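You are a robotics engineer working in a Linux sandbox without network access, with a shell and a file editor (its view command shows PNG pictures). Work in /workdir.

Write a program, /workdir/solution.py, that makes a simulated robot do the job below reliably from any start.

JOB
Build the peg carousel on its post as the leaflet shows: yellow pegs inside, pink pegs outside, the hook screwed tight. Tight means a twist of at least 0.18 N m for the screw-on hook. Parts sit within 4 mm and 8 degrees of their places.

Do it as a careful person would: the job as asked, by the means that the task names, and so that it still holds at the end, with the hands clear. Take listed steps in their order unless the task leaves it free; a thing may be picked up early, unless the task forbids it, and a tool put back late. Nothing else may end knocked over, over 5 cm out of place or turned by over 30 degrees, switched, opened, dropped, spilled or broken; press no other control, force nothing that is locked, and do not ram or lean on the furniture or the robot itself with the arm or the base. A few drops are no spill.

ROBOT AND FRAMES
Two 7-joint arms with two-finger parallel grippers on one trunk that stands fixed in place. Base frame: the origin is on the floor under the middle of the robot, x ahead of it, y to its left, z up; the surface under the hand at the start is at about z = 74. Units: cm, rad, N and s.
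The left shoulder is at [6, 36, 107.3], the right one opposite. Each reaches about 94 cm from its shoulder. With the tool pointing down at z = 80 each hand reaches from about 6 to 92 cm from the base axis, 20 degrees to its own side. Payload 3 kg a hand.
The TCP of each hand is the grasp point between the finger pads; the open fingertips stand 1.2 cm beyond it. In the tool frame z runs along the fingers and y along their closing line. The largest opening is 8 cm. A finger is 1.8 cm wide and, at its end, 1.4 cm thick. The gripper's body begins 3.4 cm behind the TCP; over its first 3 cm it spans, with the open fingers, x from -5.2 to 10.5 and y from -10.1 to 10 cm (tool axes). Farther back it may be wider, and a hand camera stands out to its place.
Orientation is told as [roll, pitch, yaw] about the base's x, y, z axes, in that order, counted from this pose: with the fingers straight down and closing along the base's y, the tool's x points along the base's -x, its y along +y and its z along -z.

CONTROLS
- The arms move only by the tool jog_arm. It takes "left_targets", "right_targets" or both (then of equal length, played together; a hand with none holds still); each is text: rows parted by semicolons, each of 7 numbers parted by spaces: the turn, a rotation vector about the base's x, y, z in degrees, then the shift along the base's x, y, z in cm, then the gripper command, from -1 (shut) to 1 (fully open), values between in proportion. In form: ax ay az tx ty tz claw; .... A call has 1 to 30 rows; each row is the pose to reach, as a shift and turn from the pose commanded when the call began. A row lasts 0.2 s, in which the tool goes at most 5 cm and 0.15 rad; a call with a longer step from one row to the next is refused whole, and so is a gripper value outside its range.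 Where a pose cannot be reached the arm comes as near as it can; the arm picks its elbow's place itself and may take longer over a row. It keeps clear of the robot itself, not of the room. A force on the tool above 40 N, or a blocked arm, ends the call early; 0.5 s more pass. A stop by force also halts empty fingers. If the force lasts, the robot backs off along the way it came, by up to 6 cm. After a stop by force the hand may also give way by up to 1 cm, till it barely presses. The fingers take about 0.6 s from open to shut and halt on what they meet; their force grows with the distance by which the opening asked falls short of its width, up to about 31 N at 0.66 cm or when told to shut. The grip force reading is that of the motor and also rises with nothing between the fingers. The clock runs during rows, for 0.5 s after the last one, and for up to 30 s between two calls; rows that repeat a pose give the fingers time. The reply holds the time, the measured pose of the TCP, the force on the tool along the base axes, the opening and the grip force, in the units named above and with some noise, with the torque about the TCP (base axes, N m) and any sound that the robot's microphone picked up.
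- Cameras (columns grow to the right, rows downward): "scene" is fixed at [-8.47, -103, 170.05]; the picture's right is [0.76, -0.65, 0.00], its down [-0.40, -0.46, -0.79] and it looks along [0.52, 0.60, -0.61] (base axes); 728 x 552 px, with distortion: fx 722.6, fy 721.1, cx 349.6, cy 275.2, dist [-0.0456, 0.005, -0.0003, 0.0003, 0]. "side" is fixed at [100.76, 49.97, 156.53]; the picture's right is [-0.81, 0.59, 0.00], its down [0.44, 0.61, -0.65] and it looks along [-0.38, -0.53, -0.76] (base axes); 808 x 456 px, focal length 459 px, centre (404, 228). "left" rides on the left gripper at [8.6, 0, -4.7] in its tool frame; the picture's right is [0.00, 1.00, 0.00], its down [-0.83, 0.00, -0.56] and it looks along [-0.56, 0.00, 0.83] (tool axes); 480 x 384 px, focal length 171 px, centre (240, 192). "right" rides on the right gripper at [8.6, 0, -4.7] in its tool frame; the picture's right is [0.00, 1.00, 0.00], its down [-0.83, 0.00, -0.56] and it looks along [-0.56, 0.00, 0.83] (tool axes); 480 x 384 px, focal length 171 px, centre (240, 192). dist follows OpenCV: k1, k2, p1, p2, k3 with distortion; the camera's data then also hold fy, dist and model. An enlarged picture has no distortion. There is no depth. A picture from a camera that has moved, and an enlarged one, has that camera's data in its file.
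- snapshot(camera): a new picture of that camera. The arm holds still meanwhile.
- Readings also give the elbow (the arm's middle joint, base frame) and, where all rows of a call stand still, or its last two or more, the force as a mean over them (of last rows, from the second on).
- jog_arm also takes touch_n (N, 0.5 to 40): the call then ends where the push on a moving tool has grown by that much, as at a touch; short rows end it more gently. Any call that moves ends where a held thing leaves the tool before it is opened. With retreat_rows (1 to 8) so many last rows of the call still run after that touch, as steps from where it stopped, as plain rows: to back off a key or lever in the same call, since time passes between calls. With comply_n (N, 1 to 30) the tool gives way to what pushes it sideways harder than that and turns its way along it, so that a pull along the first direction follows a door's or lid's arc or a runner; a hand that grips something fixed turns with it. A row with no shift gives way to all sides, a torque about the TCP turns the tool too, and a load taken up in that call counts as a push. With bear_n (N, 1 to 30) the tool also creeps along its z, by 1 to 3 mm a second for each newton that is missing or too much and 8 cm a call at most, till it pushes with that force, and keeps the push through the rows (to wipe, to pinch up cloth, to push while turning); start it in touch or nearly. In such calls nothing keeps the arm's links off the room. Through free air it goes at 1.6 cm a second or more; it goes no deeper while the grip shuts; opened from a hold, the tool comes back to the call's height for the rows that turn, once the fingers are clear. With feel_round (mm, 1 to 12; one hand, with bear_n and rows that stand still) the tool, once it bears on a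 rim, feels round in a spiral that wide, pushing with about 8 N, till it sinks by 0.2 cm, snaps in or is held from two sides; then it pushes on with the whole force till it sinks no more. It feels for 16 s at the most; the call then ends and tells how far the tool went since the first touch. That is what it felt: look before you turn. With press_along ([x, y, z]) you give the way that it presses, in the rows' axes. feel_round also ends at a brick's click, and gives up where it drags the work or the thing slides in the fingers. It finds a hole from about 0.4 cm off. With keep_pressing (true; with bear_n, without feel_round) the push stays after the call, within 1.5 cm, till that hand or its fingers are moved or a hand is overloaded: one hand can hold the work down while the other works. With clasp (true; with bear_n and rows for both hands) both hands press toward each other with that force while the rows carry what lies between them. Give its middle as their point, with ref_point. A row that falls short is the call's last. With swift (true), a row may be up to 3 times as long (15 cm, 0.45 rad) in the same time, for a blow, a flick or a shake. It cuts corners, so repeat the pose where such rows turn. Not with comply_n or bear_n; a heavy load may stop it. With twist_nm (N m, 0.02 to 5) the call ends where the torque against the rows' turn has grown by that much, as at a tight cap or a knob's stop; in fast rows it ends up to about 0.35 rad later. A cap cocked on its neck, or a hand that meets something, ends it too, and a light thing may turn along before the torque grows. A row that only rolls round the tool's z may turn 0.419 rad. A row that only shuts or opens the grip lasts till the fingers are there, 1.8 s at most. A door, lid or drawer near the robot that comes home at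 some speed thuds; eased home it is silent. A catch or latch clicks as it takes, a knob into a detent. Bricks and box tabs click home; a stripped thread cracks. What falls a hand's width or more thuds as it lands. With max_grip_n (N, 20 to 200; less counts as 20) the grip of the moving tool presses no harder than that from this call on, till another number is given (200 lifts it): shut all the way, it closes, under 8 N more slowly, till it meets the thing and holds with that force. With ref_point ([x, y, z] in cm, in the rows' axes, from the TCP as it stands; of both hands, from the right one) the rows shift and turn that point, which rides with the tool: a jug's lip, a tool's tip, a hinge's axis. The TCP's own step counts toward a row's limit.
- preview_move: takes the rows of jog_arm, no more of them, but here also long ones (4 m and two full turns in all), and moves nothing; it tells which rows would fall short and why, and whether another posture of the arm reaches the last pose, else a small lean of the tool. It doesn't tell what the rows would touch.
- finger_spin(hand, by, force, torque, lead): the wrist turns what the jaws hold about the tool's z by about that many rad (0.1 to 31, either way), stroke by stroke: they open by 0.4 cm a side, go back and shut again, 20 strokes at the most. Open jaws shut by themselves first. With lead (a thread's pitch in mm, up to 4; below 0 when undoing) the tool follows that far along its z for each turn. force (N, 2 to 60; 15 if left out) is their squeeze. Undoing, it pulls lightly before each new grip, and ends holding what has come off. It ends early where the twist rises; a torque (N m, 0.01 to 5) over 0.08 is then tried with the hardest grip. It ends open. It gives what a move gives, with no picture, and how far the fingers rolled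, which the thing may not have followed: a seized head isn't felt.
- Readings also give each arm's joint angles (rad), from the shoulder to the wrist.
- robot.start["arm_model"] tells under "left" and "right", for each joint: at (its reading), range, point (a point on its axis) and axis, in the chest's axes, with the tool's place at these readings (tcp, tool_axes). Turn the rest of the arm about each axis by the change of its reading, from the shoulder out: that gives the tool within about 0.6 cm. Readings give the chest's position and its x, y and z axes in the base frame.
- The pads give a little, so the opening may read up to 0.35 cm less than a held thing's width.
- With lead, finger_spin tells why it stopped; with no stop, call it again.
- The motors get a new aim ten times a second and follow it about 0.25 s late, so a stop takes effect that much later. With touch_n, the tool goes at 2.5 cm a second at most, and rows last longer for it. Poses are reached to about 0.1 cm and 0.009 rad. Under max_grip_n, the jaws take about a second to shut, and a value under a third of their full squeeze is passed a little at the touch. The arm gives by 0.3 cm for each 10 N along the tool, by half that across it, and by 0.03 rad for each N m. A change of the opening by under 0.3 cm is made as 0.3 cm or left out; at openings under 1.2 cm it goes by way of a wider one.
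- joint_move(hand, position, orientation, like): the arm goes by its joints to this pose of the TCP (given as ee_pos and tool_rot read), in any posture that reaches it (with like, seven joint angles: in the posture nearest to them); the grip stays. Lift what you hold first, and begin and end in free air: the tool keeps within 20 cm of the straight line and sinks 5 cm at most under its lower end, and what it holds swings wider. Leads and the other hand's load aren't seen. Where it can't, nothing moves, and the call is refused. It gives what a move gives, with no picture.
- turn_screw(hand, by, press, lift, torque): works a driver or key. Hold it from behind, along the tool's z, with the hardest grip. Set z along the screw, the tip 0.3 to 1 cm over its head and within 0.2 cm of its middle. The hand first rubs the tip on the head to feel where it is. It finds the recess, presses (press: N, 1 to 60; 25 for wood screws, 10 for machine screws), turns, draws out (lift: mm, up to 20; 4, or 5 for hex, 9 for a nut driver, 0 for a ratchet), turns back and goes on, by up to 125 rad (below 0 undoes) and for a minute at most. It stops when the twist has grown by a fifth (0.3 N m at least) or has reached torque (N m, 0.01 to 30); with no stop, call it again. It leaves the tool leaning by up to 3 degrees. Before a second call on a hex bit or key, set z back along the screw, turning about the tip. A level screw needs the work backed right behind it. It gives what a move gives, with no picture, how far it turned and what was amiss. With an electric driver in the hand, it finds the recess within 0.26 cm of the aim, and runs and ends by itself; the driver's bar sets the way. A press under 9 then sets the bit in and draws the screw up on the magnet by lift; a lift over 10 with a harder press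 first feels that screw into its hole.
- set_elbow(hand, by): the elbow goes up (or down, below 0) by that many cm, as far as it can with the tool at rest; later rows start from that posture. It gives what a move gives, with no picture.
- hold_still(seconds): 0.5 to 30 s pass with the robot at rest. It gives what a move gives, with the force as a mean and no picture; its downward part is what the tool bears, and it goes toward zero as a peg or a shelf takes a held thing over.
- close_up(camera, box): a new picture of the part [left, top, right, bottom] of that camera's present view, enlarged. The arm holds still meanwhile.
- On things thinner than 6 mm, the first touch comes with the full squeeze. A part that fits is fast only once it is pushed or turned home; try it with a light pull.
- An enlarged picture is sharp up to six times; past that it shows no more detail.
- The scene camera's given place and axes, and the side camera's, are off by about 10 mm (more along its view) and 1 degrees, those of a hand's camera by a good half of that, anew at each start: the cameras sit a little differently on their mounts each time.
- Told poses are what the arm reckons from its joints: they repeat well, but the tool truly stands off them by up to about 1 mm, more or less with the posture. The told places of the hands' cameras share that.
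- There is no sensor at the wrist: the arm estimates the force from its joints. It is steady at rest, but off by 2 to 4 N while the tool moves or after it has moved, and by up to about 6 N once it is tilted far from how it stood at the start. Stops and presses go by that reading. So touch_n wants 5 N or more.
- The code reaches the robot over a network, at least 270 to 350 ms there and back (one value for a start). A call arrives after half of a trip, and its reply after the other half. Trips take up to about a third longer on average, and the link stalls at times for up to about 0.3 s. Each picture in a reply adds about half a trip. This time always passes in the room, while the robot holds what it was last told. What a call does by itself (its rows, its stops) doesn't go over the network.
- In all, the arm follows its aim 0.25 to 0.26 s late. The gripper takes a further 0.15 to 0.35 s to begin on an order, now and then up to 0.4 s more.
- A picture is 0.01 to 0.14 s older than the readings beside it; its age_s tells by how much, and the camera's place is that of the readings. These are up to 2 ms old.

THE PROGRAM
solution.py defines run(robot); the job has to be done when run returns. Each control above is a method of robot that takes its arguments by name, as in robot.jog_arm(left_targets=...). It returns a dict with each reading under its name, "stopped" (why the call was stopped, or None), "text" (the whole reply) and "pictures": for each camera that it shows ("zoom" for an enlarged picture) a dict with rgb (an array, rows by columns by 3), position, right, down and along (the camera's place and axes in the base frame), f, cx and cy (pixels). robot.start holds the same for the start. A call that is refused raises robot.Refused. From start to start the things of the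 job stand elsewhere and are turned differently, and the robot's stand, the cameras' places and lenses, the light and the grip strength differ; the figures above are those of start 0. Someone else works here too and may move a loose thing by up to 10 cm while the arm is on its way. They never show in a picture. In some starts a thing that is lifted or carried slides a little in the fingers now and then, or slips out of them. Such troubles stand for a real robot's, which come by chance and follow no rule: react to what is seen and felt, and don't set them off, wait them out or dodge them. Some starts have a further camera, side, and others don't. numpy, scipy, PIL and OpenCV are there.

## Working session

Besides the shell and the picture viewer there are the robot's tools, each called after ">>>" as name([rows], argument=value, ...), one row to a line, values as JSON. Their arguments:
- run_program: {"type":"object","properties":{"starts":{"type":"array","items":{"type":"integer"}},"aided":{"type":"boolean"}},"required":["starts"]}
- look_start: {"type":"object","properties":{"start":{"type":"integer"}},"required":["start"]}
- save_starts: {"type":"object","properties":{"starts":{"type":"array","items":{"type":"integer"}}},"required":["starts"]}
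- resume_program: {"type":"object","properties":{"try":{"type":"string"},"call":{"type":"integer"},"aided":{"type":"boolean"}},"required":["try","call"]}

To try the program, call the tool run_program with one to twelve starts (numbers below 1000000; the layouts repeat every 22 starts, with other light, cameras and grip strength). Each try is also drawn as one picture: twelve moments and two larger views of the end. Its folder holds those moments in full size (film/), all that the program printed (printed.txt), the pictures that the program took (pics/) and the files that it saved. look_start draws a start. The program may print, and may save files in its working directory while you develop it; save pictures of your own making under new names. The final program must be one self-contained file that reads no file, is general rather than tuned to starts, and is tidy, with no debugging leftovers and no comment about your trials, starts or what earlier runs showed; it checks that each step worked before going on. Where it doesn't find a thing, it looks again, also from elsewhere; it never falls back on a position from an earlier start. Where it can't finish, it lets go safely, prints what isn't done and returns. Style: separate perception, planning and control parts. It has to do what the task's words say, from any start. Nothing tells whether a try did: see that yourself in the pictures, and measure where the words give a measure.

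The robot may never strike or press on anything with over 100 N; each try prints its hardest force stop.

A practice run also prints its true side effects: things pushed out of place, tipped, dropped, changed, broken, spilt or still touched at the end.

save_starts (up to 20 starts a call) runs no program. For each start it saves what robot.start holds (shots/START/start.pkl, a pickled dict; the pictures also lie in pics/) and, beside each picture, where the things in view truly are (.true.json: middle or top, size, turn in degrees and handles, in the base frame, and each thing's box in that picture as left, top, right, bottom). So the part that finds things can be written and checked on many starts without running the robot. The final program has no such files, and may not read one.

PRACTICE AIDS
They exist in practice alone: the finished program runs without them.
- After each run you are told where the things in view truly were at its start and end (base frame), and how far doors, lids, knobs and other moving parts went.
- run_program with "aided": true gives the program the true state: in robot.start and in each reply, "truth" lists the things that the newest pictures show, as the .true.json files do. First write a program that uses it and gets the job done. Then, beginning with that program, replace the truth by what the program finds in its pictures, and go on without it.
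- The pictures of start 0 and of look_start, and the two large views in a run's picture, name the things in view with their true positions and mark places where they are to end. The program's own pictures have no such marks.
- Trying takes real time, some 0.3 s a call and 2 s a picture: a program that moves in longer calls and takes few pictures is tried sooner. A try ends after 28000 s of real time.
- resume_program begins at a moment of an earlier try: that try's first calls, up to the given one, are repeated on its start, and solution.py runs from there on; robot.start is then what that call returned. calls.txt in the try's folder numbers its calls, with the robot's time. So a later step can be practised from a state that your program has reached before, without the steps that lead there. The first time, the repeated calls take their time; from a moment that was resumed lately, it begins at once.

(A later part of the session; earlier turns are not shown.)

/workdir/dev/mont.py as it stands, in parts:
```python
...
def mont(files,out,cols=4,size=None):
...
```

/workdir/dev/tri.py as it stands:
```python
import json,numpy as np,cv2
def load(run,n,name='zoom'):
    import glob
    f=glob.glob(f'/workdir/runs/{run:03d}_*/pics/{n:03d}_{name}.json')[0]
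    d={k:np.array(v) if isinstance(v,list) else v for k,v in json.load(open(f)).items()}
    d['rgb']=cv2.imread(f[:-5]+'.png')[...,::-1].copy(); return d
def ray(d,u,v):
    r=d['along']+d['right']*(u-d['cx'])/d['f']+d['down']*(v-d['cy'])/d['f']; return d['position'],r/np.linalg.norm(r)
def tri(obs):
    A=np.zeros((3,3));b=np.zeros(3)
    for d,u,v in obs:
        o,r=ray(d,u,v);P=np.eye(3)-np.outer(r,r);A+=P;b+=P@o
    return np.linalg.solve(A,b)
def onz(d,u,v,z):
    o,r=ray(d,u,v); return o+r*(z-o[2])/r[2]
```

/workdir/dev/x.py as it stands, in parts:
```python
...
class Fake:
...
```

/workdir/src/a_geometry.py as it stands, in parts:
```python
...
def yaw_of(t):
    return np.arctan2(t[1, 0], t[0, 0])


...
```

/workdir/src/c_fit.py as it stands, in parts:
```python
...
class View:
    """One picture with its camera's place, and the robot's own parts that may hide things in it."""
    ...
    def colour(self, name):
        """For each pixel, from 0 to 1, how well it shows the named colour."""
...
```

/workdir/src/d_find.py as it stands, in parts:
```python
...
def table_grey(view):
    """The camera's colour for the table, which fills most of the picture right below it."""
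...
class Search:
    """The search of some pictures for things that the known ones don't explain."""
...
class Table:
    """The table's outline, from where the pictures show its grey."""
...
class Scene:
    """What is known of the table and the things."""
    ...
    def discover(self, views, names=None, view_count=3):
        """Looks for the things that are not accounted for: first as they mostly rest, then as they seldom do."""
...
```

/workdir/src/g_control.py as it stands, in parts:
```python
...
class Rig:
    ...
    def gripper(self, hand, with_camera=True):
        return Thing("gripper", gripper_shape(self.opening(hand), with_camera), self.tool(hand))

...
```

```bash
cd /workdir; cat src/d_find.py
```

```text
# ======================================================================================================================
# Perception, part 2: finding the things on the table and keeping track of them
# ======================================================================================================================

TABLE = 74.0


def resting(shape, down, play=0.0):
    """The pose on the table with that side of the shape down, after it has tipped by up to `play` along its z."""
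    down = unit(down)
    downs = unit(down + np.tan(np.linspace(-play, play, 201))[:, None] * unit(Z - down * down[2]))
    heights = ((shape.corners - shape.middle) @ downs.T).max(0)
    axes = frame(-downs[heights.argmin()], Z if abs(down[2]) < 0.9 else X).T
    return pose(Z * (TABLE + heights.min()) - axes @ shape.middle, axes)


@dataclass(eq=False)
class Kind:
    """How to find things of one kind: how many there are, what shows their colour, and how they may rest."""
    name: str
    shape: Shape
    colour: str
    count: int
    anchor: tuple
    step: float
    headings: np.ndarray
    room: np.ndarray
    usual: list
    rare: list = ()
    play: float = 0.12
    rolls: tuple = ()
    coloured: np.ndarray = None

    def __post_init__(self):
        self.coloured = self.shape.core if self.coloured is None else self.coloured

    def surround(self, rest):
        """Points on the table round a thing that rests so, in its own frame."""
        corners = apply(rest, self.shape.corners)
        foot, ways = corners[corners[:, 2] < TABLE + 8, :2], polygon(24)
        ring = foot[(foot @ ways.T).argmax(0)] + 1.2 * ways
        lengths = np.r_[0, np.linalg.norm(np.roll(ring, -1, axis=0) - ring, axis=1).cumsum()]
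        even = [np.interp(all_round(32) / (2 * np.pi) * lengths[-1], lengths, np.r_[line, line[0]]) for line in ring.T]
        ring = np.column_stack([*even, np.full(32, TABLE)])
        return apply(inverse(rest), ring[ring[:, 0] < 0] if self.name == "leaflet" else ring)


@lru_cache(None)
def kinds():
    def rolled(shape, angles, lean=0.0):
        return [resting(shape, heading(angle) + lean * Z, 0.45) for angle in angles]

    upright = [pose(Z * TABLE)]
    peg = dict(anchor=(0, 0, -2.2), step=0.4, headings=all_round(24), room=LYING, usual=rolled(PEG, [np.pi / 2]),
               rare=[resting(PEG, Z)], rolls=(0.8, 1.57, 2.35))
    return {kind.name: kind for kind in [
        Kind("leaflet", LEAFLET, "white", 1, (1.5, 0, 3), 1.2, np.linspace(-0.25, 0.25, 11), STANDING, upright, play=0.05),
        Kind("rack", RACK, "wood", 1, (0, 2.5, 5.5), 1.0, all_round(24, 0.5), STANDING, upright),
        Kind("post", POST, "wood", 1, (3, 3, 0.5), 0.6, all_round(24), STANDING, upright,
             coloured=Shape([PLATE], [rim(polygon(8) * 2.4, 0, 0, 0)]).core),
        Kind("hub", HUB, "white", 1, (0, 0, 2.7), 0.5, all_round(24), LYING, upright,
             [*rolled(HUB, [0, np.pi / 6], 1.0), *rolled(HUB, [0], -1.0), resting(HUB, 0.55 * heading(np.pi / 6) + Z)], 0.55),
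        Kind("arm", ARM, "blue", 6, (8, 0, 0.6), 0.5, all_round(48), LYING, upright,
             [resting(ARM, Y), resting(ARM, -Y), resting(ARM, Z + 0.14 * X)]),
        Kind("hook", HOOK, "white", 1, (0, 0, 1.4), 0.45, all_round(24), LYING, rolled(HOOK, all_round(8)), upright),
        Kind("yellow peg", PEG, "yellow", 6, **peg),
        Kind("pink peg", PEG, "pink", 6, **peg)]}


def table_grey(view):
    """The camera's colour for the table, which fills most of the picture right below it."""
    places = np.array(list(itertools.product(np.arange(0, 22.0, 0.5), np.arange(-18, 18.0, 0.5), [0])))
    colours = sample(view.blurred(1.4), view.project(places + (*view.eye[:2], TABLE))[0])
    shares = colours / (colours.sum(1, keepdims=True) + 1)
    plain = colours[np.abs(shares - 1 / 3).max(1) < 0.075]
    return np.median(plain[plain.sum(1) <= np.percentile(plain.sum(1), 75)], axis=0)


def sighting(thing, view, others):
    """The share of the thing that the view takes in, and the share of that which shows the thing's colour."""
    points = apply(thing.at, kinds()[thing.kind].coloured)
    seen = view.frames(points)
    seen[seen] = ~view.blocked(points[seen], [other for other in others if other is not thing])
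    return seen.mean(), sample(view.colour(thing.colour), view.project(points[seen])[0]).mean() if seen.any() else 0.0


def best_views(thing, views, others, count):
    """The views that show the thing best."""
    def worth(view):
        seen, shown = sighting(thing, view, others)
        return (seen > 0.3 and shown > 0.45) * seen ** 2 * shown * np.sqrt(view.f) / np.linalg.norm(thing.middle - view.eye)

    return [view for score, view in sorted(((worth(view), view) for view in views), key=lambda pair: -pair[0])[:count] if score]


class Search:
    """The search of some pictures for things that the known ones don't explain."""

    def __init__(self, views, known):
        self.views, self.known = views, list(known)
        self.weights = [view.sharpness(TABLE) * ~(view.cover(view.blockers, 3) | view.cover(known, 2)) for view in views]

    def add(self, thing):
        self.known.append(thing)
        self.weights = [weight * ~view.cover([thing], 2) for view, weight in zip(self.views, self.weights)]

    def evidence(self, *colours):
        """For each view, its weighted say on these colours as the real part and the weight as the imaginary part."""
        return [np.pad(weight * (sum(view.colour(name) for name in colours).clip(0, 1) + np.complex64(1j)), 1)
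                for view, weight in zip(self.views, self.weights)]

    def fused(self, evidence, poses, points):
        """What the views together say of each point for each pose; a half where none of them sees it."""
        total = sum(view.look_up(image, poses, points) for view, image in zip(self.views, evidence))
        return (total.real + 0.02) / (total.imag + 0.04)

    def candidates(self, kind, rests, places):
        """Poses at which the thing's colour fills its outline, each with the share of table that lies round it."""
        inside, outside = self.evidence(kind.colour), self.evidence("grey", *VIVID)
        found = [(np.empty((0, 4, 4)), np.empty(0))]
        for rest in rests:
            seeds = places[self.fused(inside, pose(Z * apply(rest, kind.anchor)[2])[None], places)[0] > 0.55]
            ring = kind.surround(rest)
            for angle in kind.headings:
                poses = np.tile(turn(Z * angle) @ rest, (len(seeds), 1, 1))
                poses[:, :2, 3] = seeds[:, :2] - poses[:, :2, :3] @ kind.anchor
                poses = poses[self.fused(inside, poses, kind.coloured[:10]).mean(1) > 0.45]
                found.append((poses, self.fused(outside, poses, ring).mean(1)))
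        return (np.concatenate(column) for column in zip(*found))

    def find(self, kind, rests, places, most, view_count):
        """Further things of that kind, best first."""
        poses, around = self.candidates(kind, rests, places)
        found = []
        while len(found) < most and len(poses):
            filled = self.fused(self.evidence(kind.colour), poses, kind.coloured).mean(1)
            scores = filled - 0.4 * (1 - around)
            likely = (filled > 0.6) & (scores > 0.45)
            poses, around, scores = poses[likely], around[likely], scores[likely]
            best = distinct(poses, scores, kind.shape, 0.4 * kind.shape.radius, 3 + len(rests))
            tries = [self.judged(kind, poses[k], scores[k], view_count) for k in best]
            worth, thing = max(tries, key=lambda trial: trial[0], default=(0, None))
            if worth < 0.6:
                break
            self.add(thing)
            found.append(thing)
        return found

    def judged(self, kind, at, score, view_count):
        thing = Thing(kind.name, kind.shape, at, kind.colour)
        thing.views = best_views(thing, self.views, self.known, view_count)
        if not thing.views:
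            return 0.0, thing
        others = near(thing, self.known, 12)
        agreement = locate(thing, thing.views, 1.3 * kind.step, kind.play, kind.room, others, rolls=kind.rolls)
        apart = min([other.distance(apply(thing.at, kind.shape.core)).min() for other in others], default=0)
        return 0.75 * agreement + 0.25 * score + 0.3 * min(apart + 0.2, 0), thing


def near(thing, things, within):
    """The other things that may come within that distance of a thing."""
    return [other for other in things if other is not thing
            and np.linalg.norm(other.middle - thing.middle) < within + other.shape.radius + thing.shape.radius]


class Table:
    """The table's outline, from where the pictures show its grey."""

    def __init__(self, views):
        search = Search(views, [])
        xs, ys = np.arange(15.0, 115), np.arange(-100.0, 100)
        cells = np.array(list(itertools.product(xs, ys, [TABLE])))
        grey = search.fused(search.evidence("grey", *VIVID), pose()[None], cells).reshape(len(xs), len(ys)) > 0.7
        grey = cv2.morphologyEx(grey.astype(np.uint8), cv2.MORPH_OPEN, np.ones((5, 5), np.uint8))
        _, labels, stats, _ = cv2.connectedComponentsWithStats(cv2.dilate(grey, np.ones((3, 3), np.uint8)))
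        cells = cells[((labels == 1 + stats[1:, cv2.CC_STAT_AREA].argmax()) & (grey > 0)).ravel(), :2]
        self.low, self.high = np.percentile(cells, (0.3, 99.7), axis=0)

    def margin(self, points):
        """How far inside the outline the points lie."""
        return np.minimum(points[..., :2] - self.low, self.high - points[..., :2]).min(-1)

    def places(self, step, margin=-2.0):
        xs, ys = (np.arange(low + margin, high - margin, step) for low, high in zip(self.low, self.high))
        return np.stack(np.meshgrid(xs, ys, [0.0]), -1).reshape(-1, 3)


class Scene:
    """What is known of the table and the things."""
    FIXTURES = ("leaflet", "rack", "post")

    def __init__(self):
        self.things, self.table = [], None

    def of(self, kind, state=None):
        return [thing for thing in self.things if thing.kind == kind and state in (None, thing.state)]

    def the(self, kind):
        return self.of(kind)[0]

    def present(self):
        return [thing for thing in self.things if thing.state != "held"]

    def loose_parts(self):
        return [thing for thing in self.things if thing.state == "loose" and thing.kind not in self.FIXTURES]

    def missing(self, names=None):
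        return [kind for kind in kinds().values() if kind.name in (names or kinds()) and len(self.of(kind.name)) < kind.count]

    def discover(self, views, names=None, view_count=3):
        """Looks for the things that are not accounted for: first as they mostly rest, then as they seldom do."""
        if not self.missing(names):
            return
        search = Search(views, self.present())
        for seldom in (False, True):
            for kind in self.missing(names):
                wanted = kind.count - len(self.of(kind.name))
                found = search.find(kind, kind.rare if seldom else kind.usual, self.table.places(kind.step), wanted, view_count)
                self.things += found + (self.racked(search, kind, wanted - len(found)) if kind.shape is PEG else [])

    def racked(self, search, kind, most):
        """Pegs that stand in the rack's holes."""
        found = []
        for rack, hole in itertools.product(self.of("rack"), RACK_HOLES):
            at = rack.at @ pose(hole + Z * PEG_IN_RACK)
            head = PEG.core[PEG.core[:, 2] > -PEG_HEAD]
            others = [thing for thing in search.known if thing is not rack]
            free = all(thing.distance(apply(at, head)).min() > 0 for thing in others)
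            over = Search(search.views, [thing for thing in others if thing.middle[2] > TABLE + 3])
            if free and len(found) < most and over.fused(over.evidence(kind.colour), at[None], head).mean() > 0.7:
                peg = Thing(kind.name, PEG, at, kind.colour)
                peg.views = sorted(search.views, key=lambda view: np.linalg.norm(view.eye - peg.middle))[:3]
                fit([peg], None, [leeway((0.1, 0.1, 0.3), (0.02, 0.02, 0.1))], (0.4, 0.2, 0.1), search.known)
                search.add(peg)
                found.append(peg)
        return found

    def calibrate(self, views, cameras, reaches):
        """Fits how the cameras sit on their mounts, along with the things that the views share."""
        for thing in self.things:
            thing.views = best_views(thing, views, self.things, len(views)) or thing.views
        rooms = [LEANING if thing.shape.rolls and len(thing.views) > 2 else kinds()[thing.kind].room for thing in self.things]
        fit(self.things, None, rooms, reaches, cameras=cameras)

    def review(self, view):
        """Takes in a new picture: follows what has shifted, forgets what is gone and finds it anew."""
        for thing in self.present():
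            if thing.state != "loose" or thing.kind in ("leaflet", "post"):
                continue
            others = near(thing, self.present(), 25)
            seen, shown = sighting(thing, view, others)
            sharp = view.f / np.linalg.norm(thing.middle - view.eye) > 3.2
            if seen < 0.5 or not sharp or (shown > 0.5 and edge_agreement(thing, [view], others, 0.15) > 0.6):
                continue
            trial = thing.moved(thing.at)
            agreement = locate(trial, [view], 1.8, 0.35, kinds()[thing.kind].room, others)
            if agreement > 0.75 and sighting(trial, view, others)[1] > 0.6:
                thing.at, thing.views = trial.at, [view]
            elif shown < 0.45 or (seen > 0.8 and agreement < 0.5):
                self.things.remove(thing)
        self.discover([view])
```

```bash
cd /workdir; cat src/e_kinematics.py src/g_control.py; cat dev/head.py dev/x.py dev/t.py
```

```text
# ======================================================================================================================
# Planning, part 1: the arms' postures, and the room that the robot needs
# ======================================================================================================================

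def rotation_errors(targets, actual):
    return Rotation.from_matrix(targets @ actual.transpose(0, 2, 1)).as_rotvec()


class Chain:
    """One arm's kinematics, for many postures at a time."""
    EASY = np.array([0.0, 0.2, 0.0, 1.9, 0.0, 1.2, -0.78])
    STIFFNESS = np.array([0.05, 0.02, 0.3, 0.0, 0.12, 0.03, 0.02])
    STRAIGHT_ELBOW = 0.55

    def __init__(self, model, chest):
        self.zero = np.array(model["at"])
        self.low, self.high = np.array(model["range"]).T
        self.low[3] = max(self.low[3], self.STRAIGHT_ELBOW)
        self.points = apply(chest, model["point"])
        self.axes = unit(model["axis"]) @ chest[:3, :3].T
        self.tool = chest @ pose(model["tcp"], Rotation.from_matrix(np.transpose(model["tool_axes"])).as_matrix())
        self.cross = np.array([np.cross(np.eye(3), axis) for axis in self.axes])

    def forward(self, q):
        """Joint axes, points on them, and tool poses."""
        change = np.atleast_2d(q) - self.zero
        axes, points = np.empty((2, len(change), 7, 3))
        link = np.tile(np.eye(4), (len(change), 1, 1))
        step = link.copy()
        for i, cross in enumerate(self.cross):
            axes[:, i] = link[:, :3, :3] @ self.axes[i]
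            points[:, i] = link[:, :3, :3] @ self.points[i] + link[:, :3, 3]
            angle = change[:, i, None, None]
            step[:, :3, :3] = np.eye(3) + np.sin(angle) * cross + (1 - np.cos(angle)) * (cross @ cross)
            step[:, :3, 3] = self.points[i] - step[:, :3, :3] @ self.points[i]
            link = link @ step
        return axes, points, link @ self.tool

    def strain(self, q):
        """A cost for awkward postures and for nearness to the joints' limits, with its gradient."""
        low, high = np.maximum(self.low + 0.4 - q, 0), np.maximum(q - self.high + 0.4, 0)
        cost = (self.STIFFNESS * (q - self.EASY) ** 2 + 12 * (low ** 2 + high ** 2)).sum(-1)
        return cost, 2 * self.STIFFNESS * (q - self.EASY) + 24 * (high - low)

    def solve(self, targets, seeds, rounds=12, relax=0.0):
        """Postures near the seeds that reach the targets, and whether each does."""
        q = np.array(seeds, float).reshape(-1, 7)
        targets = np.broadcast_to(targets, (len(q), 4, 4))
        for left in range(rounds, -1, -1):
            axes, points, tools = self.forward(q)
            error = np.hstack([(targets[:, :3, 3] - tools[:, :3, 3]) / 30, rotation_errors(targets[:, :3, :3], tools[:, :3, :3])])
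            if not left:
                break
            slope = np.concatenate([np.cross(axes, tools[:, None, :3, 3] - points) / 30, axes], axis=2)
            wish = (-relax * (left > 4) * self.strain(q)[1]).clip(-0.15, 0.15)
            rest = error - np.einsum("nij,ni->nj", slope, wish)
            square = slope.transpose(0, 2, 1) @ slope + 1e-3 * np.eye(6)
            step = wish + (slope @ np.linalg.solve(square, rest[..., None]))[..., 0]
            q = (q + step / np.maximum(np.abs(step).max(1, keepdims=True) / 0.4, 1)).clip(self.low + 0.05, self.high - 0.05)
        return q, np.abs(error).max(1) < 0.005

    def best_postures(self, targets, near=None, nearness=0.15):
        """For each target the easiest posture and its cost, which is infinite where there is none."""
        targets = np.reshape(targets, (-1, 4, 4))
        seeds = [self.EASY + (swing, 0, -swing, 0, 0, 0, roll) for swing in (0, -0.9, 0.9) for roll in (-2, 0, 2)]
        seeds = np.array(seeds + ([] if near is None else [near]))
        q, reached = self.solve(np.repeat(targets, len(seeds), axis=0), np.tile(seeds, (len(targets), 1)), 32, 0.5)
        cost = self.strain(q)[0] + (0 if near is None else nearness * np.abs(q - near).max(1))
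        cost = np.where(reached, cost, np.inf).reshape(len(targets), -1)
        best = cost.argmin(1)
        rows = np.arange(len(targets))
        return q.reshape(len(targets), -1, 7)[rows, best], cost[rows, best]

    def follow(self, q, targets):
        """The postures along a series of near poses, starting from q; None where the arm can't follow."""
        out = []
        for target in targets:
            found, reached = self.solve(target, q, 9, 0.1)
            if not reached[0] or np.abs(found[0] - q).max() > 1.2:
                return None
            q = found[0]
            out.append(q)
        return np.array(out)

    def balls(self, q):
        """Middles and radii of balls that enclose the upper arm, the forearm and the wrist."""
        axes, points, _ = self.forward(q)
        shoulder, upper, elbow, wrist, flange = (points[:, i] for i in (1, 2, 3, 5, 6))
        beside = axes[:, 5] * 5
        middles = [shoulder + share * (upper - shoulder) for share in (0.4, 0.7, 1.0)]
        middles += [elbow + share * (wrist - elbow) for share in (0, 0.17, 0.34, 0.5, 0.67, 0.84)]
        middles += [wrist, wrist + beside, wrist - beside, flange - 10.7 * unit(self.forward(q)[2][:, :3, 2])]
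        return np.stack(middles, axis=1), np.array([8, 8, 9, 10, 9, 8, 8.5, 9.5, 9.5, 7, 7, 7, 7.5])


class BodyField:
    """Distances from the gripper's body, looked up in a grid."""
    LOW, HIGH, CELL, FAR = np.array([-10, -15, -29]), np.array([16, 15, 1.5]), 0.25, 4.0

    def __init__(self):
        xs, ys, zs = (np.arange(a, b + 0.01, self.CELL) for a, b in zip(self.LOW, self.HIGH))
        plane = np.stack(np.meshgrid(ys, zs, indexing="ij"), -1).reshape(-1, 2)
        slices = [GRIPPER_BODY.distance(np.column_stack([np.full(len(plane), x), plane])) for x in xs]
        self.grid = np.minimum(np.reshape(slices, (len(xs), len(ys), len(zs))), self.FAR).astype(np.float32)
        self.top = np.array(self.grid.shape) - 1

    def __call__(self, points):
        cell = ((points - self.LOW.astype(np.float32)) / np.float32(self.CELL) + np.float32(0.5)).astype(np.int32)
        return self.grid[tuple(cell[..., i].clip(0, self.top[i]) for i in range(3))]


@lru_cache(None)
def body_field():
    return BodyField()


def in_tool_frames(tools, points):
    return (points.astype(np.float32) - tools[:, None, :3, 3].astype(np.float32)) @ tools[:, :3, :3].astype(np.float32)


def batches(tools, points):
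    size = max(1, 400000 // max(len(points), 1))
    return [slice(start, start + size) for start in range(0, len(tools), size)]


def near_tools(tools, points, reach):
    places = tools[:, :3, 3]
    return points[((points > places.min(0) - reach) & (points < places.max(0) + reach)).all(1)]


def body_clearance(tools, points):
    """For each tool pose, how near the gripper's body comes to any of the points (4 cm at most)."""
    points = near_tools(tools, points, 30)
    if not len(points):
        return np.full(len(tools), BodyField.FAR)
    return np.concatenate([body_field()(in_tool_frames(tools[part], points)).min(1) for part in batches(tools, points)])


def finger_clearance(tools, openings, points):
    """For each tool pose, how near the fingers come to any of the points (3 cm at most)."""
    points = near_tools(tools, points, 10)
    openings = np.broadcast_to(openings, len(tools))
    out = np.full(len(tools), 3.0)
    for part in batches(tools, points) if len(points) else ():
        local = in_tool_frames(tools[part], points)
        x, y, z = np.abs(local[..., 0]), np.abs(local[..., 1]) - openings[part, None].astype(np.float32) / 2, local[..., 2]
        thickness = np.minimum(1.42 + 0.34 * (FINGER_REACH - z), 2.56)
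        outside = np.maximum(np.maximum(x - 0.95, np.maximum(-y, y - thickness)), np.maximum(z - FINGER_REACH, -3.4 - z))
        out[part] = np.minimum(outside.min(1), 3.0)
    return out


def lowest(tools, corners):
    """For each pose, the height of the lowest of these corners that ride with it."""
    return (tools[:, 2, :3] @ corners.T).min(1) + tools[:, 2, 3]


def fingertip_depth(tools, openings):
    """How far the fingers reach below the TCP."""
    up, half = tools[:, 2, :3], np.asarray(openings) / 2
    tip = np.abs(up[:, 0]) * 0.8 + np.abs(up[:, 1]) * (half + 1.42) - up[:, 2] * FINGER_REACH
    knuckle = np.abs(up[:, 0]) * 1.05 + np.abs(up[:, 1]) * (half + 2.56) + up[:, 2] * 2.15
    return np.maximum(tip, knuckle)


# ======================================================================================================================
# Control: the calls to the robot
# ======================================================================================================================

class Trouble(Exception):
    """A step went wrong; it may be tried again."""


class Rig:
    """The robot's controls, in terms of poses."""
    SHUT = -1.0

    def __init__(self, robot):
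        self.robot = robot
        self.reading = robot.start
        chest = pose(self.reading["chest position"], np.transpose(self.reading["chest axes"]))
        self.chains = {hand: Chain(self.reading["arm_model"][hand], chest) for hand in HANDS}
        self.cameras = {hand: Camera() for hand in HANDS}
        self.claws = {hand: self.claw_for(self.opening(hand)) for hand in HANDS}

    @staticmethod
    def claw_for(opening):
        return float(np.clip(2 * opening / MAX_OPENING - 1, -1, 1))

    def tool(self, hand):
        axes = Rotation.from_euler("xyz", self.reading[f"{hand}_tool_rot"]).as_matrix() @ FINGERS_DOWN
        return pose(self.reading[f"{hand}_ee_pos"], axes)

    def joints(self, hand):
        return np.array(self.reading[f"{hand}_joint angles"])

    def opening(self, hand):
        return self.reading[f"{hand}_opening"]

    def force(self, hand):
        return np.array(self.reading[f"{hand}_wrist_force"])

    def gripper(self, hand, with_camera=True):
        return Thing("gripper", gripper_shape(self.opening(hand), with_camera), self.tool(hand))

    @property
    def stopped(self):
        return self.reading["stopped"]

    def call(self, name, **given):
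        try:
            self.reading = getattr(self.robot, name)(**given)
        except self.robot.Refused as refusal:
            raise Trouble(f"{name} was refused: {refusal}") from None

    def glide(self, hand, *targets, step=3.5, swing=0.13, **options):
        """Straight on through these tool poses. Tells whether the tool got to the last one."""
        path, last = [], self.tool(hand)
        for target in targets:
            far, angle = gap(last, target)
            count = int(max(1, np.ceil(far / step), np.ceil(angle / swing)))
            path += [blend(last, target, (k + 1) / count) for k in range(count)]
            last = target
        for first in range(0, len(path), 30):
            start = self.tool(hand)
            rows = [(*np.degrees(rotvec(at[:3, :3] @ start[:3, :3].T)), *(at[:3, 3] - start[:3, 3]), self.claws[hand])
                    for at in path[first:first + 30]]
            self.jog(hand, rows, **options)
            if self.stopped:
                return False
        far, angle = gap(self.tool(hand), last)
        return far < 0.4 and angle < 0.03

    def jog(self, hand, rows, **options):
        text = "; ".join(" ".join(f"{value:.3f}" for value in row) for row in rows)
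        self.call("jog_arm", **{f"{hand}_targets": text}, **options)

    def swing(self, hand, target, posture):
        """By the joints to a tool pose. Tells whether the tool got there."""
        angles = Rotation.from_matrix(target[:3, :3] @ FINGERS_DOWN).as_euler("xyz")
        self.call("joint_move", hand=hand, position=target[:3, 3].tolist(), orientation=angles.tolist(), like=posture.tolist())
        far, angle = gap(self.tool(hand), target)
        return not self.stopped and far < 0.5 and angle < 0.04

    def set_opening(self, hand, opening):
        self.claws[hand] = self.claw_for(opening)
        self.jog(hand, [(0, 0, 0, 0, 0, 0, self.claws[hand])] * 2)

    def shut(self, hand):
        """Grips with full force and gives the opening that is left."""
        self.set_opening(hand, 0)
        return self.opening(hand)

    def view(self, hand, point=None, radius=None):
        """A picture from the hand's camera: the whole view, or the ball of that radius round a point enlarged."""
        if point is None:
            picture = self.robot.snapshot(camera=hand)["pictures"][hand]
        else:
            picture = self.robot.close_up(camera=hand, box=self.zoom_box(hand, point, radius))["pictures"]["zoom"]
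        return View(picture, self.cameras[hand], [self.gripper(hand, False), self.gripper(OTHER[hand])])

    def zoom_box(self, hand, point, radius):
        lens = self.robot.start["pictures"][hand]
        size = np.array(lens["rgb"].shape[1::-1])
        local = apply(inverse(self.tool(hand) @ CAMERA_MOUNT @ self.cameras[hand].correction), point)
        depth = max(local[2], 1.0)
        middle = local[:2] / depth * lens["f"] + (lens["cx"], lens["cy"])
        half = size / 2 * np.clip(2 * radius * lens["f"] * np.linalg.norm(local) / depth ** 2 / size[1], 1 / 6, 1)
        middle = np.clip(middle, half, size - half)
        return [int(round(value)) for value in (*(middle - half), *(middle + half))]
import sys,pickle,time,os
sys.path.insert(0,'/workdir/dev')
import glob as _g
for _f in sorted(_g.glob('/workdir/src/*.py')): exec(compile(open(_f).read(),_f,'exec'))
np.set_printoptions(precision=2,suppress=True,linewidth=200)
exec(open('/workdir/dev/head.py').read())
def start0(robot):
    if not robot.start.get('pictures') or 'left' not in robot.start['pictures']: robot.start['pictures']=pickle.load(open('/workdir/shots/0/start.pkl','rb'))['pictures']
    rig=Rig(robot)
    for h in HANDS:
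        if rig.reading[h+'_finger_force']>10: rig.claws[h]=-1
    rig.cameras['left']=Camera(pose((-0.466,0.091,-0.272),rot(np.radians([0.081,-0.16,0.334]))),np.array([56.,56,53]))
    rig.cameras['right']=Camera(pose((0.43,-0.48,-0.87),rot(np.radians([0.28,0.53,0.29]))),np.array([58.,56,52]))
    return rig
def down(p,yaw=0,pitch=0): return pose(p,rot(Z*yaw)@rot(Y*pitch)@FINGERS_DOWN)
def go(rig,h,T):
    q,c=rig.chains[h].best_postures(T,rig.joints(h)); ok=False
    try: ok=rig.swing(h,T,q[0])
    except Trouble:
        q0=rig.joints(h); print('refused dq',q[0]-q0); m=(q0+q[0])/2; rig.swing(h,rig.chains[h].forward(m)[2][0],m); ok=rig.swing(h,T,q[0])
    if not ok: print('swing failed',h,c,rig.reading['text'][:300])
def st(rig,h,tag=''):
    r=rig.reading; print(tag,h,rig.tool(h)[:3,3],'F',rig.force(h),'T',np.array(r[h+'_ft_torque']),'op',r[h+'_opening'],r[h+'_finger_force'],r['stopped'])
from tri import load
from mont import mont
def draw(view,things,others=(),reach=0.15):
    im=view.rgb[...,::-1].copy()
    for t in things:
        e=measure_edges(t,view,reach,[o for o in (*things,*others) if o is not t])
        if e is None: continue
        for p,w,o in zip(view.project(e.points)[0],e.weight,e.offset):
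            cv2.circle(im,(int((p[0]-.5)*16),int((p[1]-.5)*16)),16,(0,255,0) if w>.2 and abs(o)<.05 else (0,0,255),-1,cv2.LINE_AA,4)
    return im
CL=lambda:Camera(pose((-0.466,0.091,-0.272),rot(np.radians([0.081,-0.16,0.334]))),np.array([56.,56,53]))
CR=lambda:Camera(pose((0.43,-0.48,-0.87),rot(np.radians([0.28,0.53,0.29]))),np.array([58.,56,52]))
def inhand(rig,h,K,g,tag=''):
    t=rig.tool(h); v=rig.view(h,apply(t@g,K.shape.middle),6.5); res=[]
    for a in np.arange(-.3,.31,.06):
      for dz in(-.4,0,.4):
        k=Thing(K.kind,K.shape,t@pose((0,0,dz))@turn(Y*a)@g,None); fit([k],[v],looseness(.5,.5,.1,.1),reaches=(.25,.15,.1)); res.append((edge_agreement(k,[v]),k))
    e,k=max(res,key=lambda r:r[0]); d=inverse(t)@k.at; print(tag,'%.2f'%e,d[:3,3],d[:3,2],apply(d,(0,0,7.1)),rig.opening(h)); return d
def outline(view,things,scale=1.5,others=(),label=False):
    im=cv2.resize(view.rgb[...,::-1].copy(),None,fx=scale,fy=scale,interpolation=cv2.INTER_CUBIC)
    for t in things:
        i,p,_,_=edges_in_view(t,view,[o for o in (*things,*others) if o is not t])
        for u in view.project(p)[0]*scale: im[int(u[1]),int(u[0])]=(0,255,0)
    return im
class Fake:
    def __init__(s,n): s.start=pickle.load(open(f'/workdir/shots/{n}/start.pkl','rb'))
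exec(open('/workdir/dev/x.py').read())
ims=[]
for n in range(22):
    r=Fake(n); rig=Rig(r); vs=[]; t0=time.time()
    for h in HANDS:
        v=View(r.start['pictures'][h],rig.cameras[h],[rig.gripper(h,False),rig.gripper(OTHER[h])]); rig.cameras[h].grey=table_grey(v); vs.append(v)
    S=Scene(); S.table=Table(vs); S.discover(vs,S.FIXTURES,1)
    print(n,S.table.low,S.table.high,*[' %s %.0f,%.0f,%.0f'%(t.kind[0],*t.at[:2,3],np.degrees(yaw_of(t.at))) for t in S.things],'%.1fs'%(time.time()-t0))
```

View /workdir/start0/pics/000_scene.png

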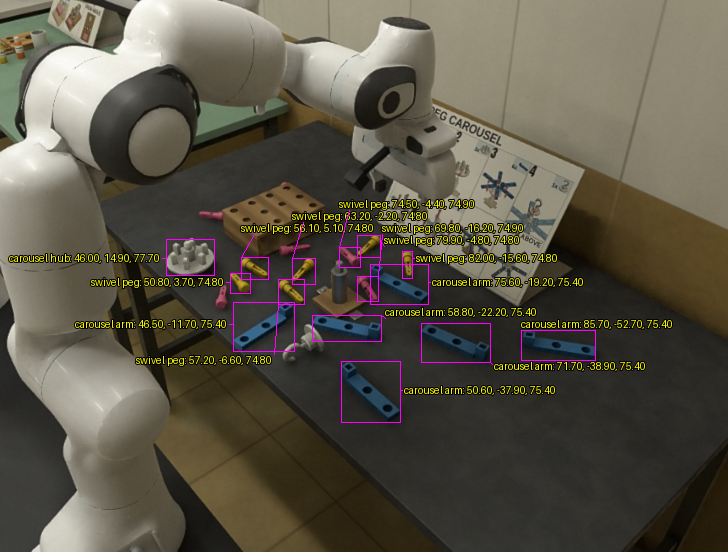

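```bash
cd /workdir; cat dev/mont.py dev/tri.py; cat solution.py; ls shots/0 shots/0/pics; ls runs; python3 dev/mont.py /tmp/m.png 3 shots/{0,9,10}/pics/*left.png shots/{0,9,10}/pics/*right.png
```

```text
import sys,cv2,numpy as np,os
def mont(files,out,cols=4,size=None):
    ims=[]
    for f in files:
        im=cv2.imread(f) if isinstance(f,str) else f.copy()
        if size: im=cv2.resize(im,size,interpolation=cv2.INTER_AREA)
        if isinstance(f,str): cv2.putText(im,os.path.basename(f)[:-4],(4,14),0,0.5,(0,255,0),1)
        ims.append(im)
    H=max(i.shape[0] for i in ims); W=max(i.shape[1] for i in ims)
    rows=(len(ims)+cols-1)//cols; M=np.zeros((rows*H,cols*W,3),np.uint8)
    for k,i in enumerate(ims): M[k//cols*H:k//cols*H+i.shape[0],k%cols*W:k%cols*W+i.shape[1]]=i
    cv2.imwrite(out,M)
if __name__=='__main__':
    mont(sys.argv[3:],sys.argv[1],int(sys.argv[2]))
import json,numpy as np,cv2
def load(run,n,name='zoom'):
    import glob
    f=glob.glob(f'/workdir/runs/{run:03d}_*/pics/{n:03d}_{name}.json')[0]
    d={k:np.array(v) if isinstance(v,list) else v for k,v in json.load(open(f)).items()}
    d['rgb']=cv2.imread(f[:-5]+'.png')[...,::-1].copy(); return d
def ray(d,u,v):
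    r=d['along']+d['right']*(u-d['cx'])/d['f']+d['down']*(v-d['cy'])/d['f']; return d['position'],r/np.linalg.norm(r)
def tri(obs):
    A=np.zeros((3,3));b=np.zeros(3)
    for d,u,v in obs:
        o,r=ray(d,u,v);P=np.eye(3)-np.outer(r,r);A+=P;b+=P@o
    return np.linalg.solve(A,b)
def onz(d,u,v,z):
    o,r=ray(d,u,v); return o+r*(z-o[2])/r[2]
exec(open('/workdir/dev/x.py').read())
def run(robot):
    rig=start0(robot); h='left'
    def rd(tag): print(tag,'%.1f'%np.degrees(rig.reading[h+'_tool_rot'][2]),rig.reading[h+'_ft_torque'][2],rig.opening(h),rig.reading[h+'_finger_force'],rig.reading[h+'_wrist_force'][2],rig.stopped or '',[l for l in rig.reading['text'].split('\n') if not l.startswith(('left_','right_','chest','t:'))] or '',end=' | ')
    for j in range(30):
        rig.jog(h,[(0,0,-1,0,0,0,-1),(0,0,-2,0,0,0,-1)]); rd(j)
        if j%3==2: print()
    rig.view(h,(63,-15,91),5)
    rig.set_opening(h,6.5); rd('open'); rig.view(h,(63,-15,91),5)
shots/0:
pics
start.pkl

shots/0/pics:
000_left.json
000_left.png
000_left.true.json
000_right.json
000_right.png
000_right.true.json
000_scene.json
000_scene.png
000_scene.true.json
000_side.json
000_side.png
000_side.true.json
003_start0
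004_start0
005_start0
006_start0
007_start0
007_start20
007_start3
008_start0
009_start0
010_start0
011_start0
012_start0
013_start0
014_start0
015_start0
016_start0
017_start0
```

View /tmp/m.png

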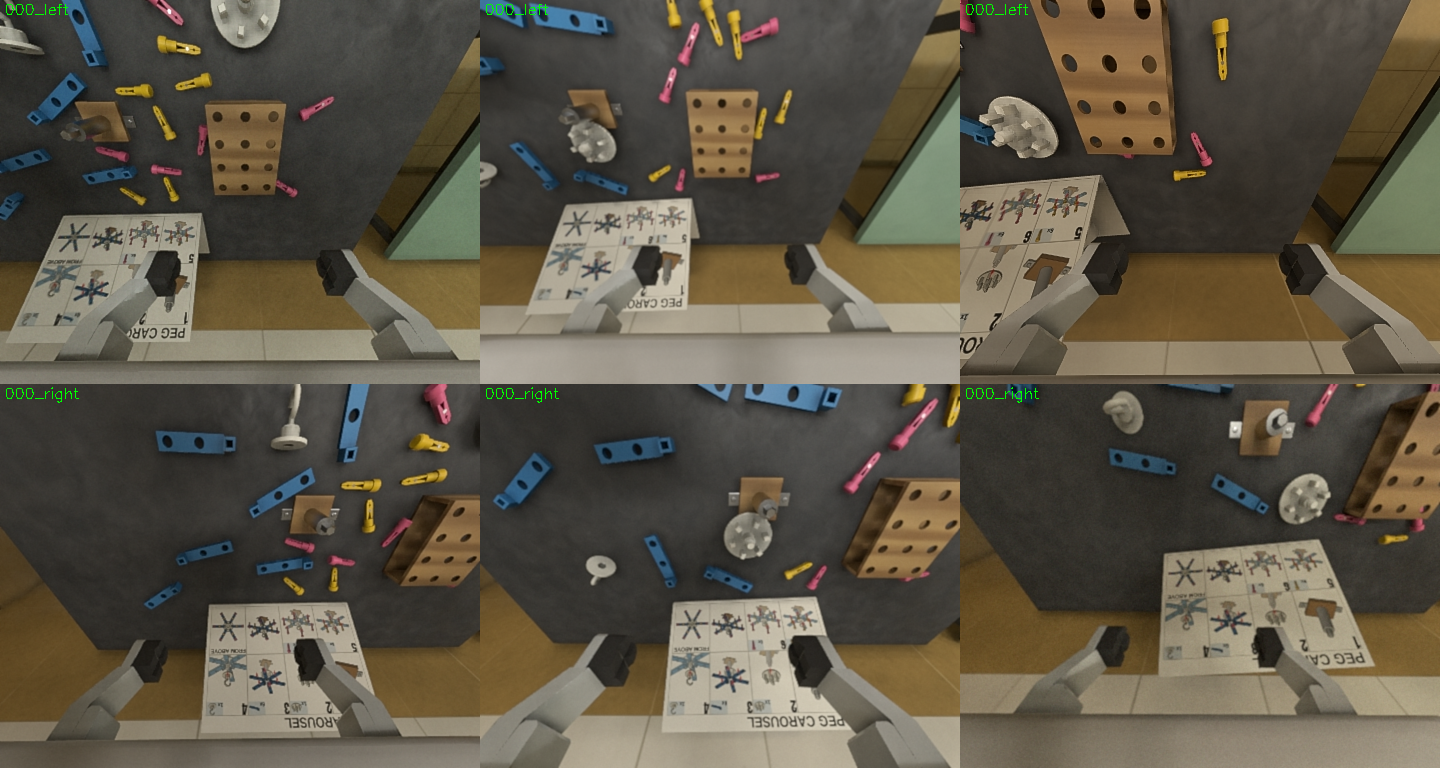

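```bash
cd /workdir; cat > dev/t.py <<'EOF'
exec(open('/workdir/dev/x.py').read())
ims=[]
oj=Search.judged
def j(self,kind,at,score,vc):
    w,t=oj(self,kind,at,score,vc)
    if kind.name in('post','rack'): print('   ',kind.name,at[:2,3],'%.0f'%np.degrees(yaw_of(at)),'s%.2f w%.2f'%(score,w),t.at[:2,3],'%.0f'%np.degrees(yaw_of(t.at)),len(t.views))
    return w,t
Search.judged=j
for n in (0,9,10):
    r=Fake(n); rig=Rig(r); vs=[]; t0=time.time()
    for h in HANDS:
        v=View(r.start['pictures'][h],rig.cameras[h],[rig.gripper(h,False),rig.gripper(OTHER[h])]); rig.cameras[h].grey=table_grey(v); vs.append(v)
        print(h,rig.cameras[h].grey)
    S=Scene(); S.table=Table(vs); S.discover(vs,S.FIXTURES,1)
    print(n,S.table.low,S.table.high,*[' %s %.0f,%.0f,%.0f'%(t.kind[0],*t.at[:2,3],np.degrees(yaw_of(t.at))) for t in S.things],'%.1fs'%(time.time()-t0))
    for v in vs: ims.append((np.dstack([v.colour('white'),v.colour('grey')*.5,v.colour('wood')])*255).astype(np.uint8))
mont([ims[i] for i in (0,2,4,1,3,5)],'/tmp/m.png',3)
EOF
python3 dev/t.py
```

```text
left [52.28 51.17 47.31]
right [49.98 47.98 44.36]
    rack [69.  14.5] 0 s0.69 w0.83 [68.82 15.63] 1 1
    rack [69.33 15.48] 172 s0.62 w0.84 [68.86 15.6 ] 180 1
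    rack [67.48 14.33] 98 s0.60 w0.67 [66.23 13.  ] 91 1
    rack [115.41  25.35] 75 s0.59 w0.35 [113.98  26.43] 78 1
    post [68.52 59.47] -165 s0.73 w0.44 [69.3  60.15] -174 1
    post [64.  59.4] 180 s0.73 w0.44 [63.9  59.14] -180 1
    post [61.92 59.47] -165 s0.72 w0.48 [61.47 59.38] -173 1
    post [68.8 59.4] -90 s0.69 w0.45 [69.26 59.19] -90 1
0 [ 45. -85.] [112.  55.]  l 90,-20,2  r 69,16,180 2.2s
left [64.82 63.23 59.58]
right [59.7  58.35 55.06]
    rack [60.  20.5] 0 s0.67 w0.52 [59.38 20.43] 0 1
    rack [58.33 20.48] 172 s0.61 w0.52 [59.28 20.21] 179 1
    rack [58.65 18.59] 15 s0.60 w0.39 [59.2  19.64] 8 1
    rack [105.5  34. ] 90 s0.59 w0.32 [106.54  34.47] 90 1
    post [53.8 17. ] -90 s0.76 w0.45 [53.82 16.36] -90 1
    post [53.8 17. ] 90 s0.76 w0.46 [53.82 16.36] 90 1
    post [54.4 17. ] 180 s0.75 w0.49 [53.83 16.36] -180 1
    post [54.4 17. ] 0 s0.75 w0.49 [53.83 16.36] -0 1
9 [ 36. -80.] [102.  58.]  l 80,-11,3 2.4s
left [53.04 48.4  41.69]
right [47.3  45.26 39.63]
    rack [ 93.98 -91.52] 52 s0.56 w0.27 [ 93.82 -90.13] 48 1
    rack [ 91.25 -91.17] 30 s0.55 w0.28 [ 90.54 -89.87] 36 1
    rack [ 95.5 -81. ] 90 s0.55 w0.33 [ 94.7  -79.59] 90 1
    rack [ 95.17 -87.25] 60 s0.55 w0.27 [ 95.14 -87.14] 60 1
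    post [ 71.4 -93. ] 90 s0.67 w0.37 [ 71.5 -92.8] 90 1
    post [ 72.6 -93. ] 0 s0.67 w0.37 [ 72.65 -92.81] -0 1
    post [ 96.6 -62.4] 180 s0.66 w0.53 [ 97.32 -63.22] 170 1
    post [ 96.6 -75.6] 90 s0.66 w0.36 [ 97.38 -75.43] 94 1
10 [ 38. -88.] [ 92. -13.]  l 68,-21,6 2.1s
```

View /tmp/m.png

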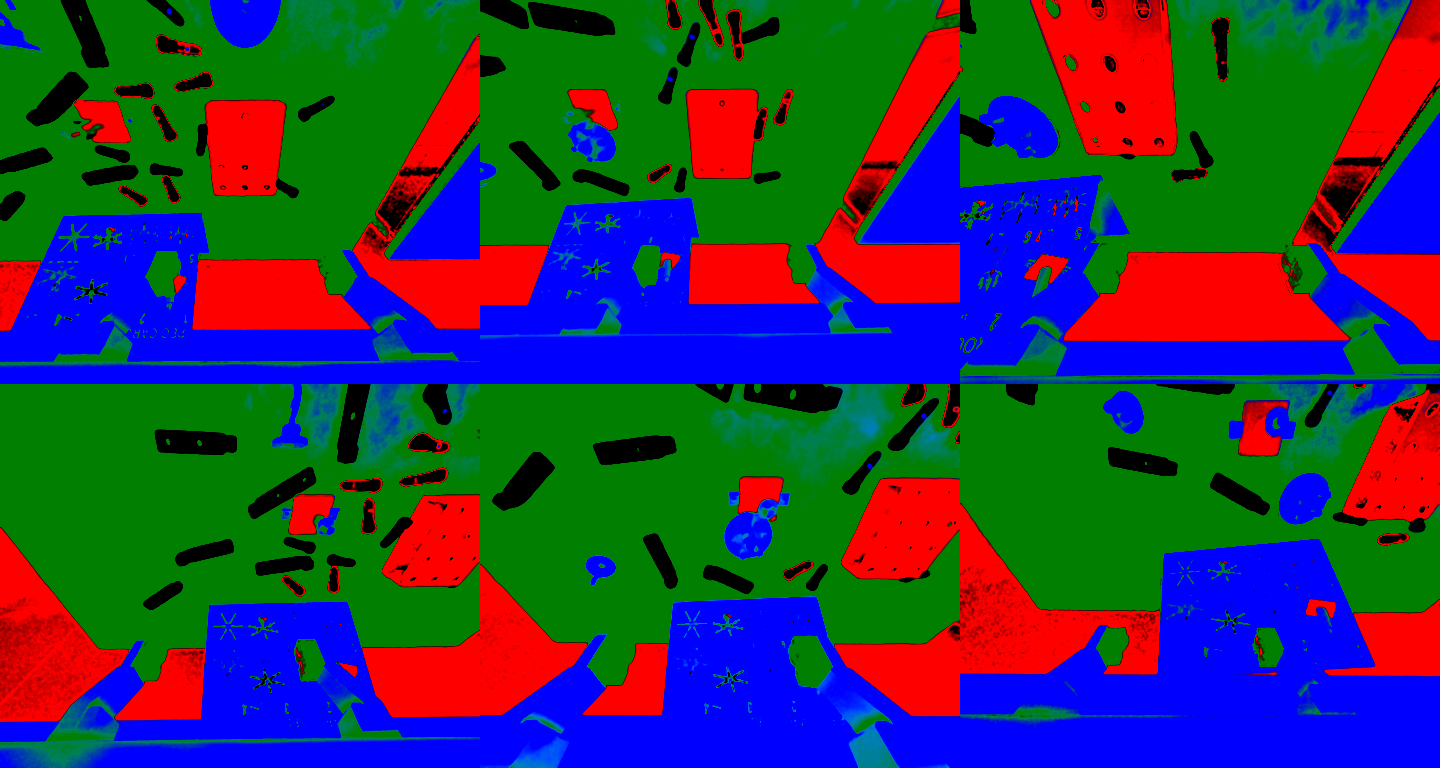

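```bash
cd /workdir; head -c 2600 runs/013_start0/calls.txt | cut -c1-110; python3 - <<'EOF'
import json,glob,collections
seen=collections.defaultdict(set)
for n in range(22):
    for f in glob.glob(f'/workdir/shots/{n}/pics/*.true.json'):
        d=json.load(open(f))
        d=d if isinstance(d,list) else d.get('things',d)
        if n==0 and 'scene' in f: print(str(d)[:500])
        break
EOF
```

```text
1 3.9 s joint_move
2 8.1 s joint_move
3 10.1 s jog_arm
4 12.1 s jog_arm
5 13.8 s joint_move
6 15.3 s jog_arm
7 16.7 s jog_arm
8 17.8 s jog_arm
9 18.8 s jog_arm
10 19.2 s snapshot
11 19.8 s snapshot
12 20.4 s snapshot
13 21.7 s jog_arm
14 22.8 s jog_arm
15 24.7 s jog_arm
16 28.2 s joint_move
17 30.0 s jog_arm
18 34.1 s joint_move
19 34.5 s close_up
20 36.4 s jog_arm
21 38.3 s jog_arm
22 40.4 s jog_arm
23 42.3 s hold_still
24 45.1 s joint_move
25 48.0 s joint_move
26 51.7 s joint_move
27 52.0 s close_up
28 52.6 s close_up
29 54.5 s joint_move
30 54.9 s close_up
31 55.4 s close_up
32 55.9 s close_up
33 59.8 s joint_move
34 64.5 s joint_move
35 66.3 s jog_arm
36 66.7 s close_up
37 68.1 s jog_arm
38 69.2 s jog_arm
39 70.3 s jog_arm
40 71.3 s jog_arm
41 72.5 s jog_arm
42 73.5 s jog_arm
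43 74.6 s jog_arm
44 75.8 s jog_arm
45 76.9 s jog_arm
46 78.0 s jog_arm
47 79.1 s jog_arm
48 81.8 s jog_arm
49 83.1 s jog_arm
50 83.5 s close_up
51 87.1 s joint_move
52 88.8 s jog_arm
53 91.8 s joint_move
54 92.2 s close_up
55 94.0 s jog_arm
56 95.7 s jog_arm
57 97.7 s jog_arm
58 99.8 s jog_arm
59 100.2 s close_up
60 100.7 s snapshot
61 102.1 s jog_arm
62 102.4 s close_up
63 103.7 s jog_arm
64 104.8 s jog_arm
65 105.9 s jog_arm
66 107.0 s jog_arm
67 108.2 s jog_arm
68 109.2 s jog_arm
69 110.3 s jog_arm
70 111.4 s jog_arm
71 112.5 s jog_arm
72 113.6 s jog_arm
73 114.7 s jog_arm
74 116.8 s jog_arm
75 118.1 s jog_arm
76 118.6 s close_up
77 120.4 s jog_arm
78 121.7 s jog_arm
79 123.7 s joint_move
80 124.1 s close_up
81 127.8 s joint_move
82 129.2 s joint_move
83 129.6 s close_up
84 133.2 s jog_arm
85 134.9 s jog_arm
86 136.9 s jog_arm
87 140.1 s joint_move
88 140.5 s close_up
89 142.4 s jog_arm
90 146.2 s joint_move
91 146.7 s close_up
92 148.5 s jog_arm
93 150.2 s jog_arm
94 151.9 s jog_arm
95 153.4 s jog_arm
96 156.7 s joint_move
97 160.1 s joint_move
98 160.5 s close_up
99 161.1 s snapshot
```

```bash
cd /workdir; head -c 700 shots/0/pics/000_scene.true.json; echo; grep -h -m3 -i "joint_move\|swing\|refus" runs/01*/printed.txt | cut -c1-300 | head
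```

```text
{"time_s": 0.0, "things": [{"name": "carousel hub", "centre": [46.0, 14.9, 77.7], "size": [10.2, 10.2, 7.4], "yaw": -71.0, "tilt": 0, "foot_top_z": [74.0, 81.4], "box": [166, 239, 214, 275]}, {"name": "carousel arm", "centre": [58.8, -22.2, 75.4], "size": [13.5, 2.7, 2.8], "yaw": 120.0, "tilt": 0, "foot_top_z": [74.0, 76.8], "box": [312, 315, 381, 341]}, {"name": "carousel arm", "centre": [50.6, -37.9, 75.4], "size": [13.5, 2.7, 2.8], "yaw": -92.0, "tilt": 0, "foot_top_z": [74.0, 76.8], "box": [341, 361, 400, 422]}, {"name": "carousel arm", "centre": [75.6, -19.2, 75.4], "size": [13.5, 2.7, 2.8], "yaw": -79.0, "tilt": 0, "foot_top_z": [74.0, 76.8], "box": [370, 264, 428, 304]}, {"name": "car
joint_move was refused: it found no way there; nothing moved
refused dq [-0.24  0.32  0.01 -0.21  1.68  0.46 -2.66]
```

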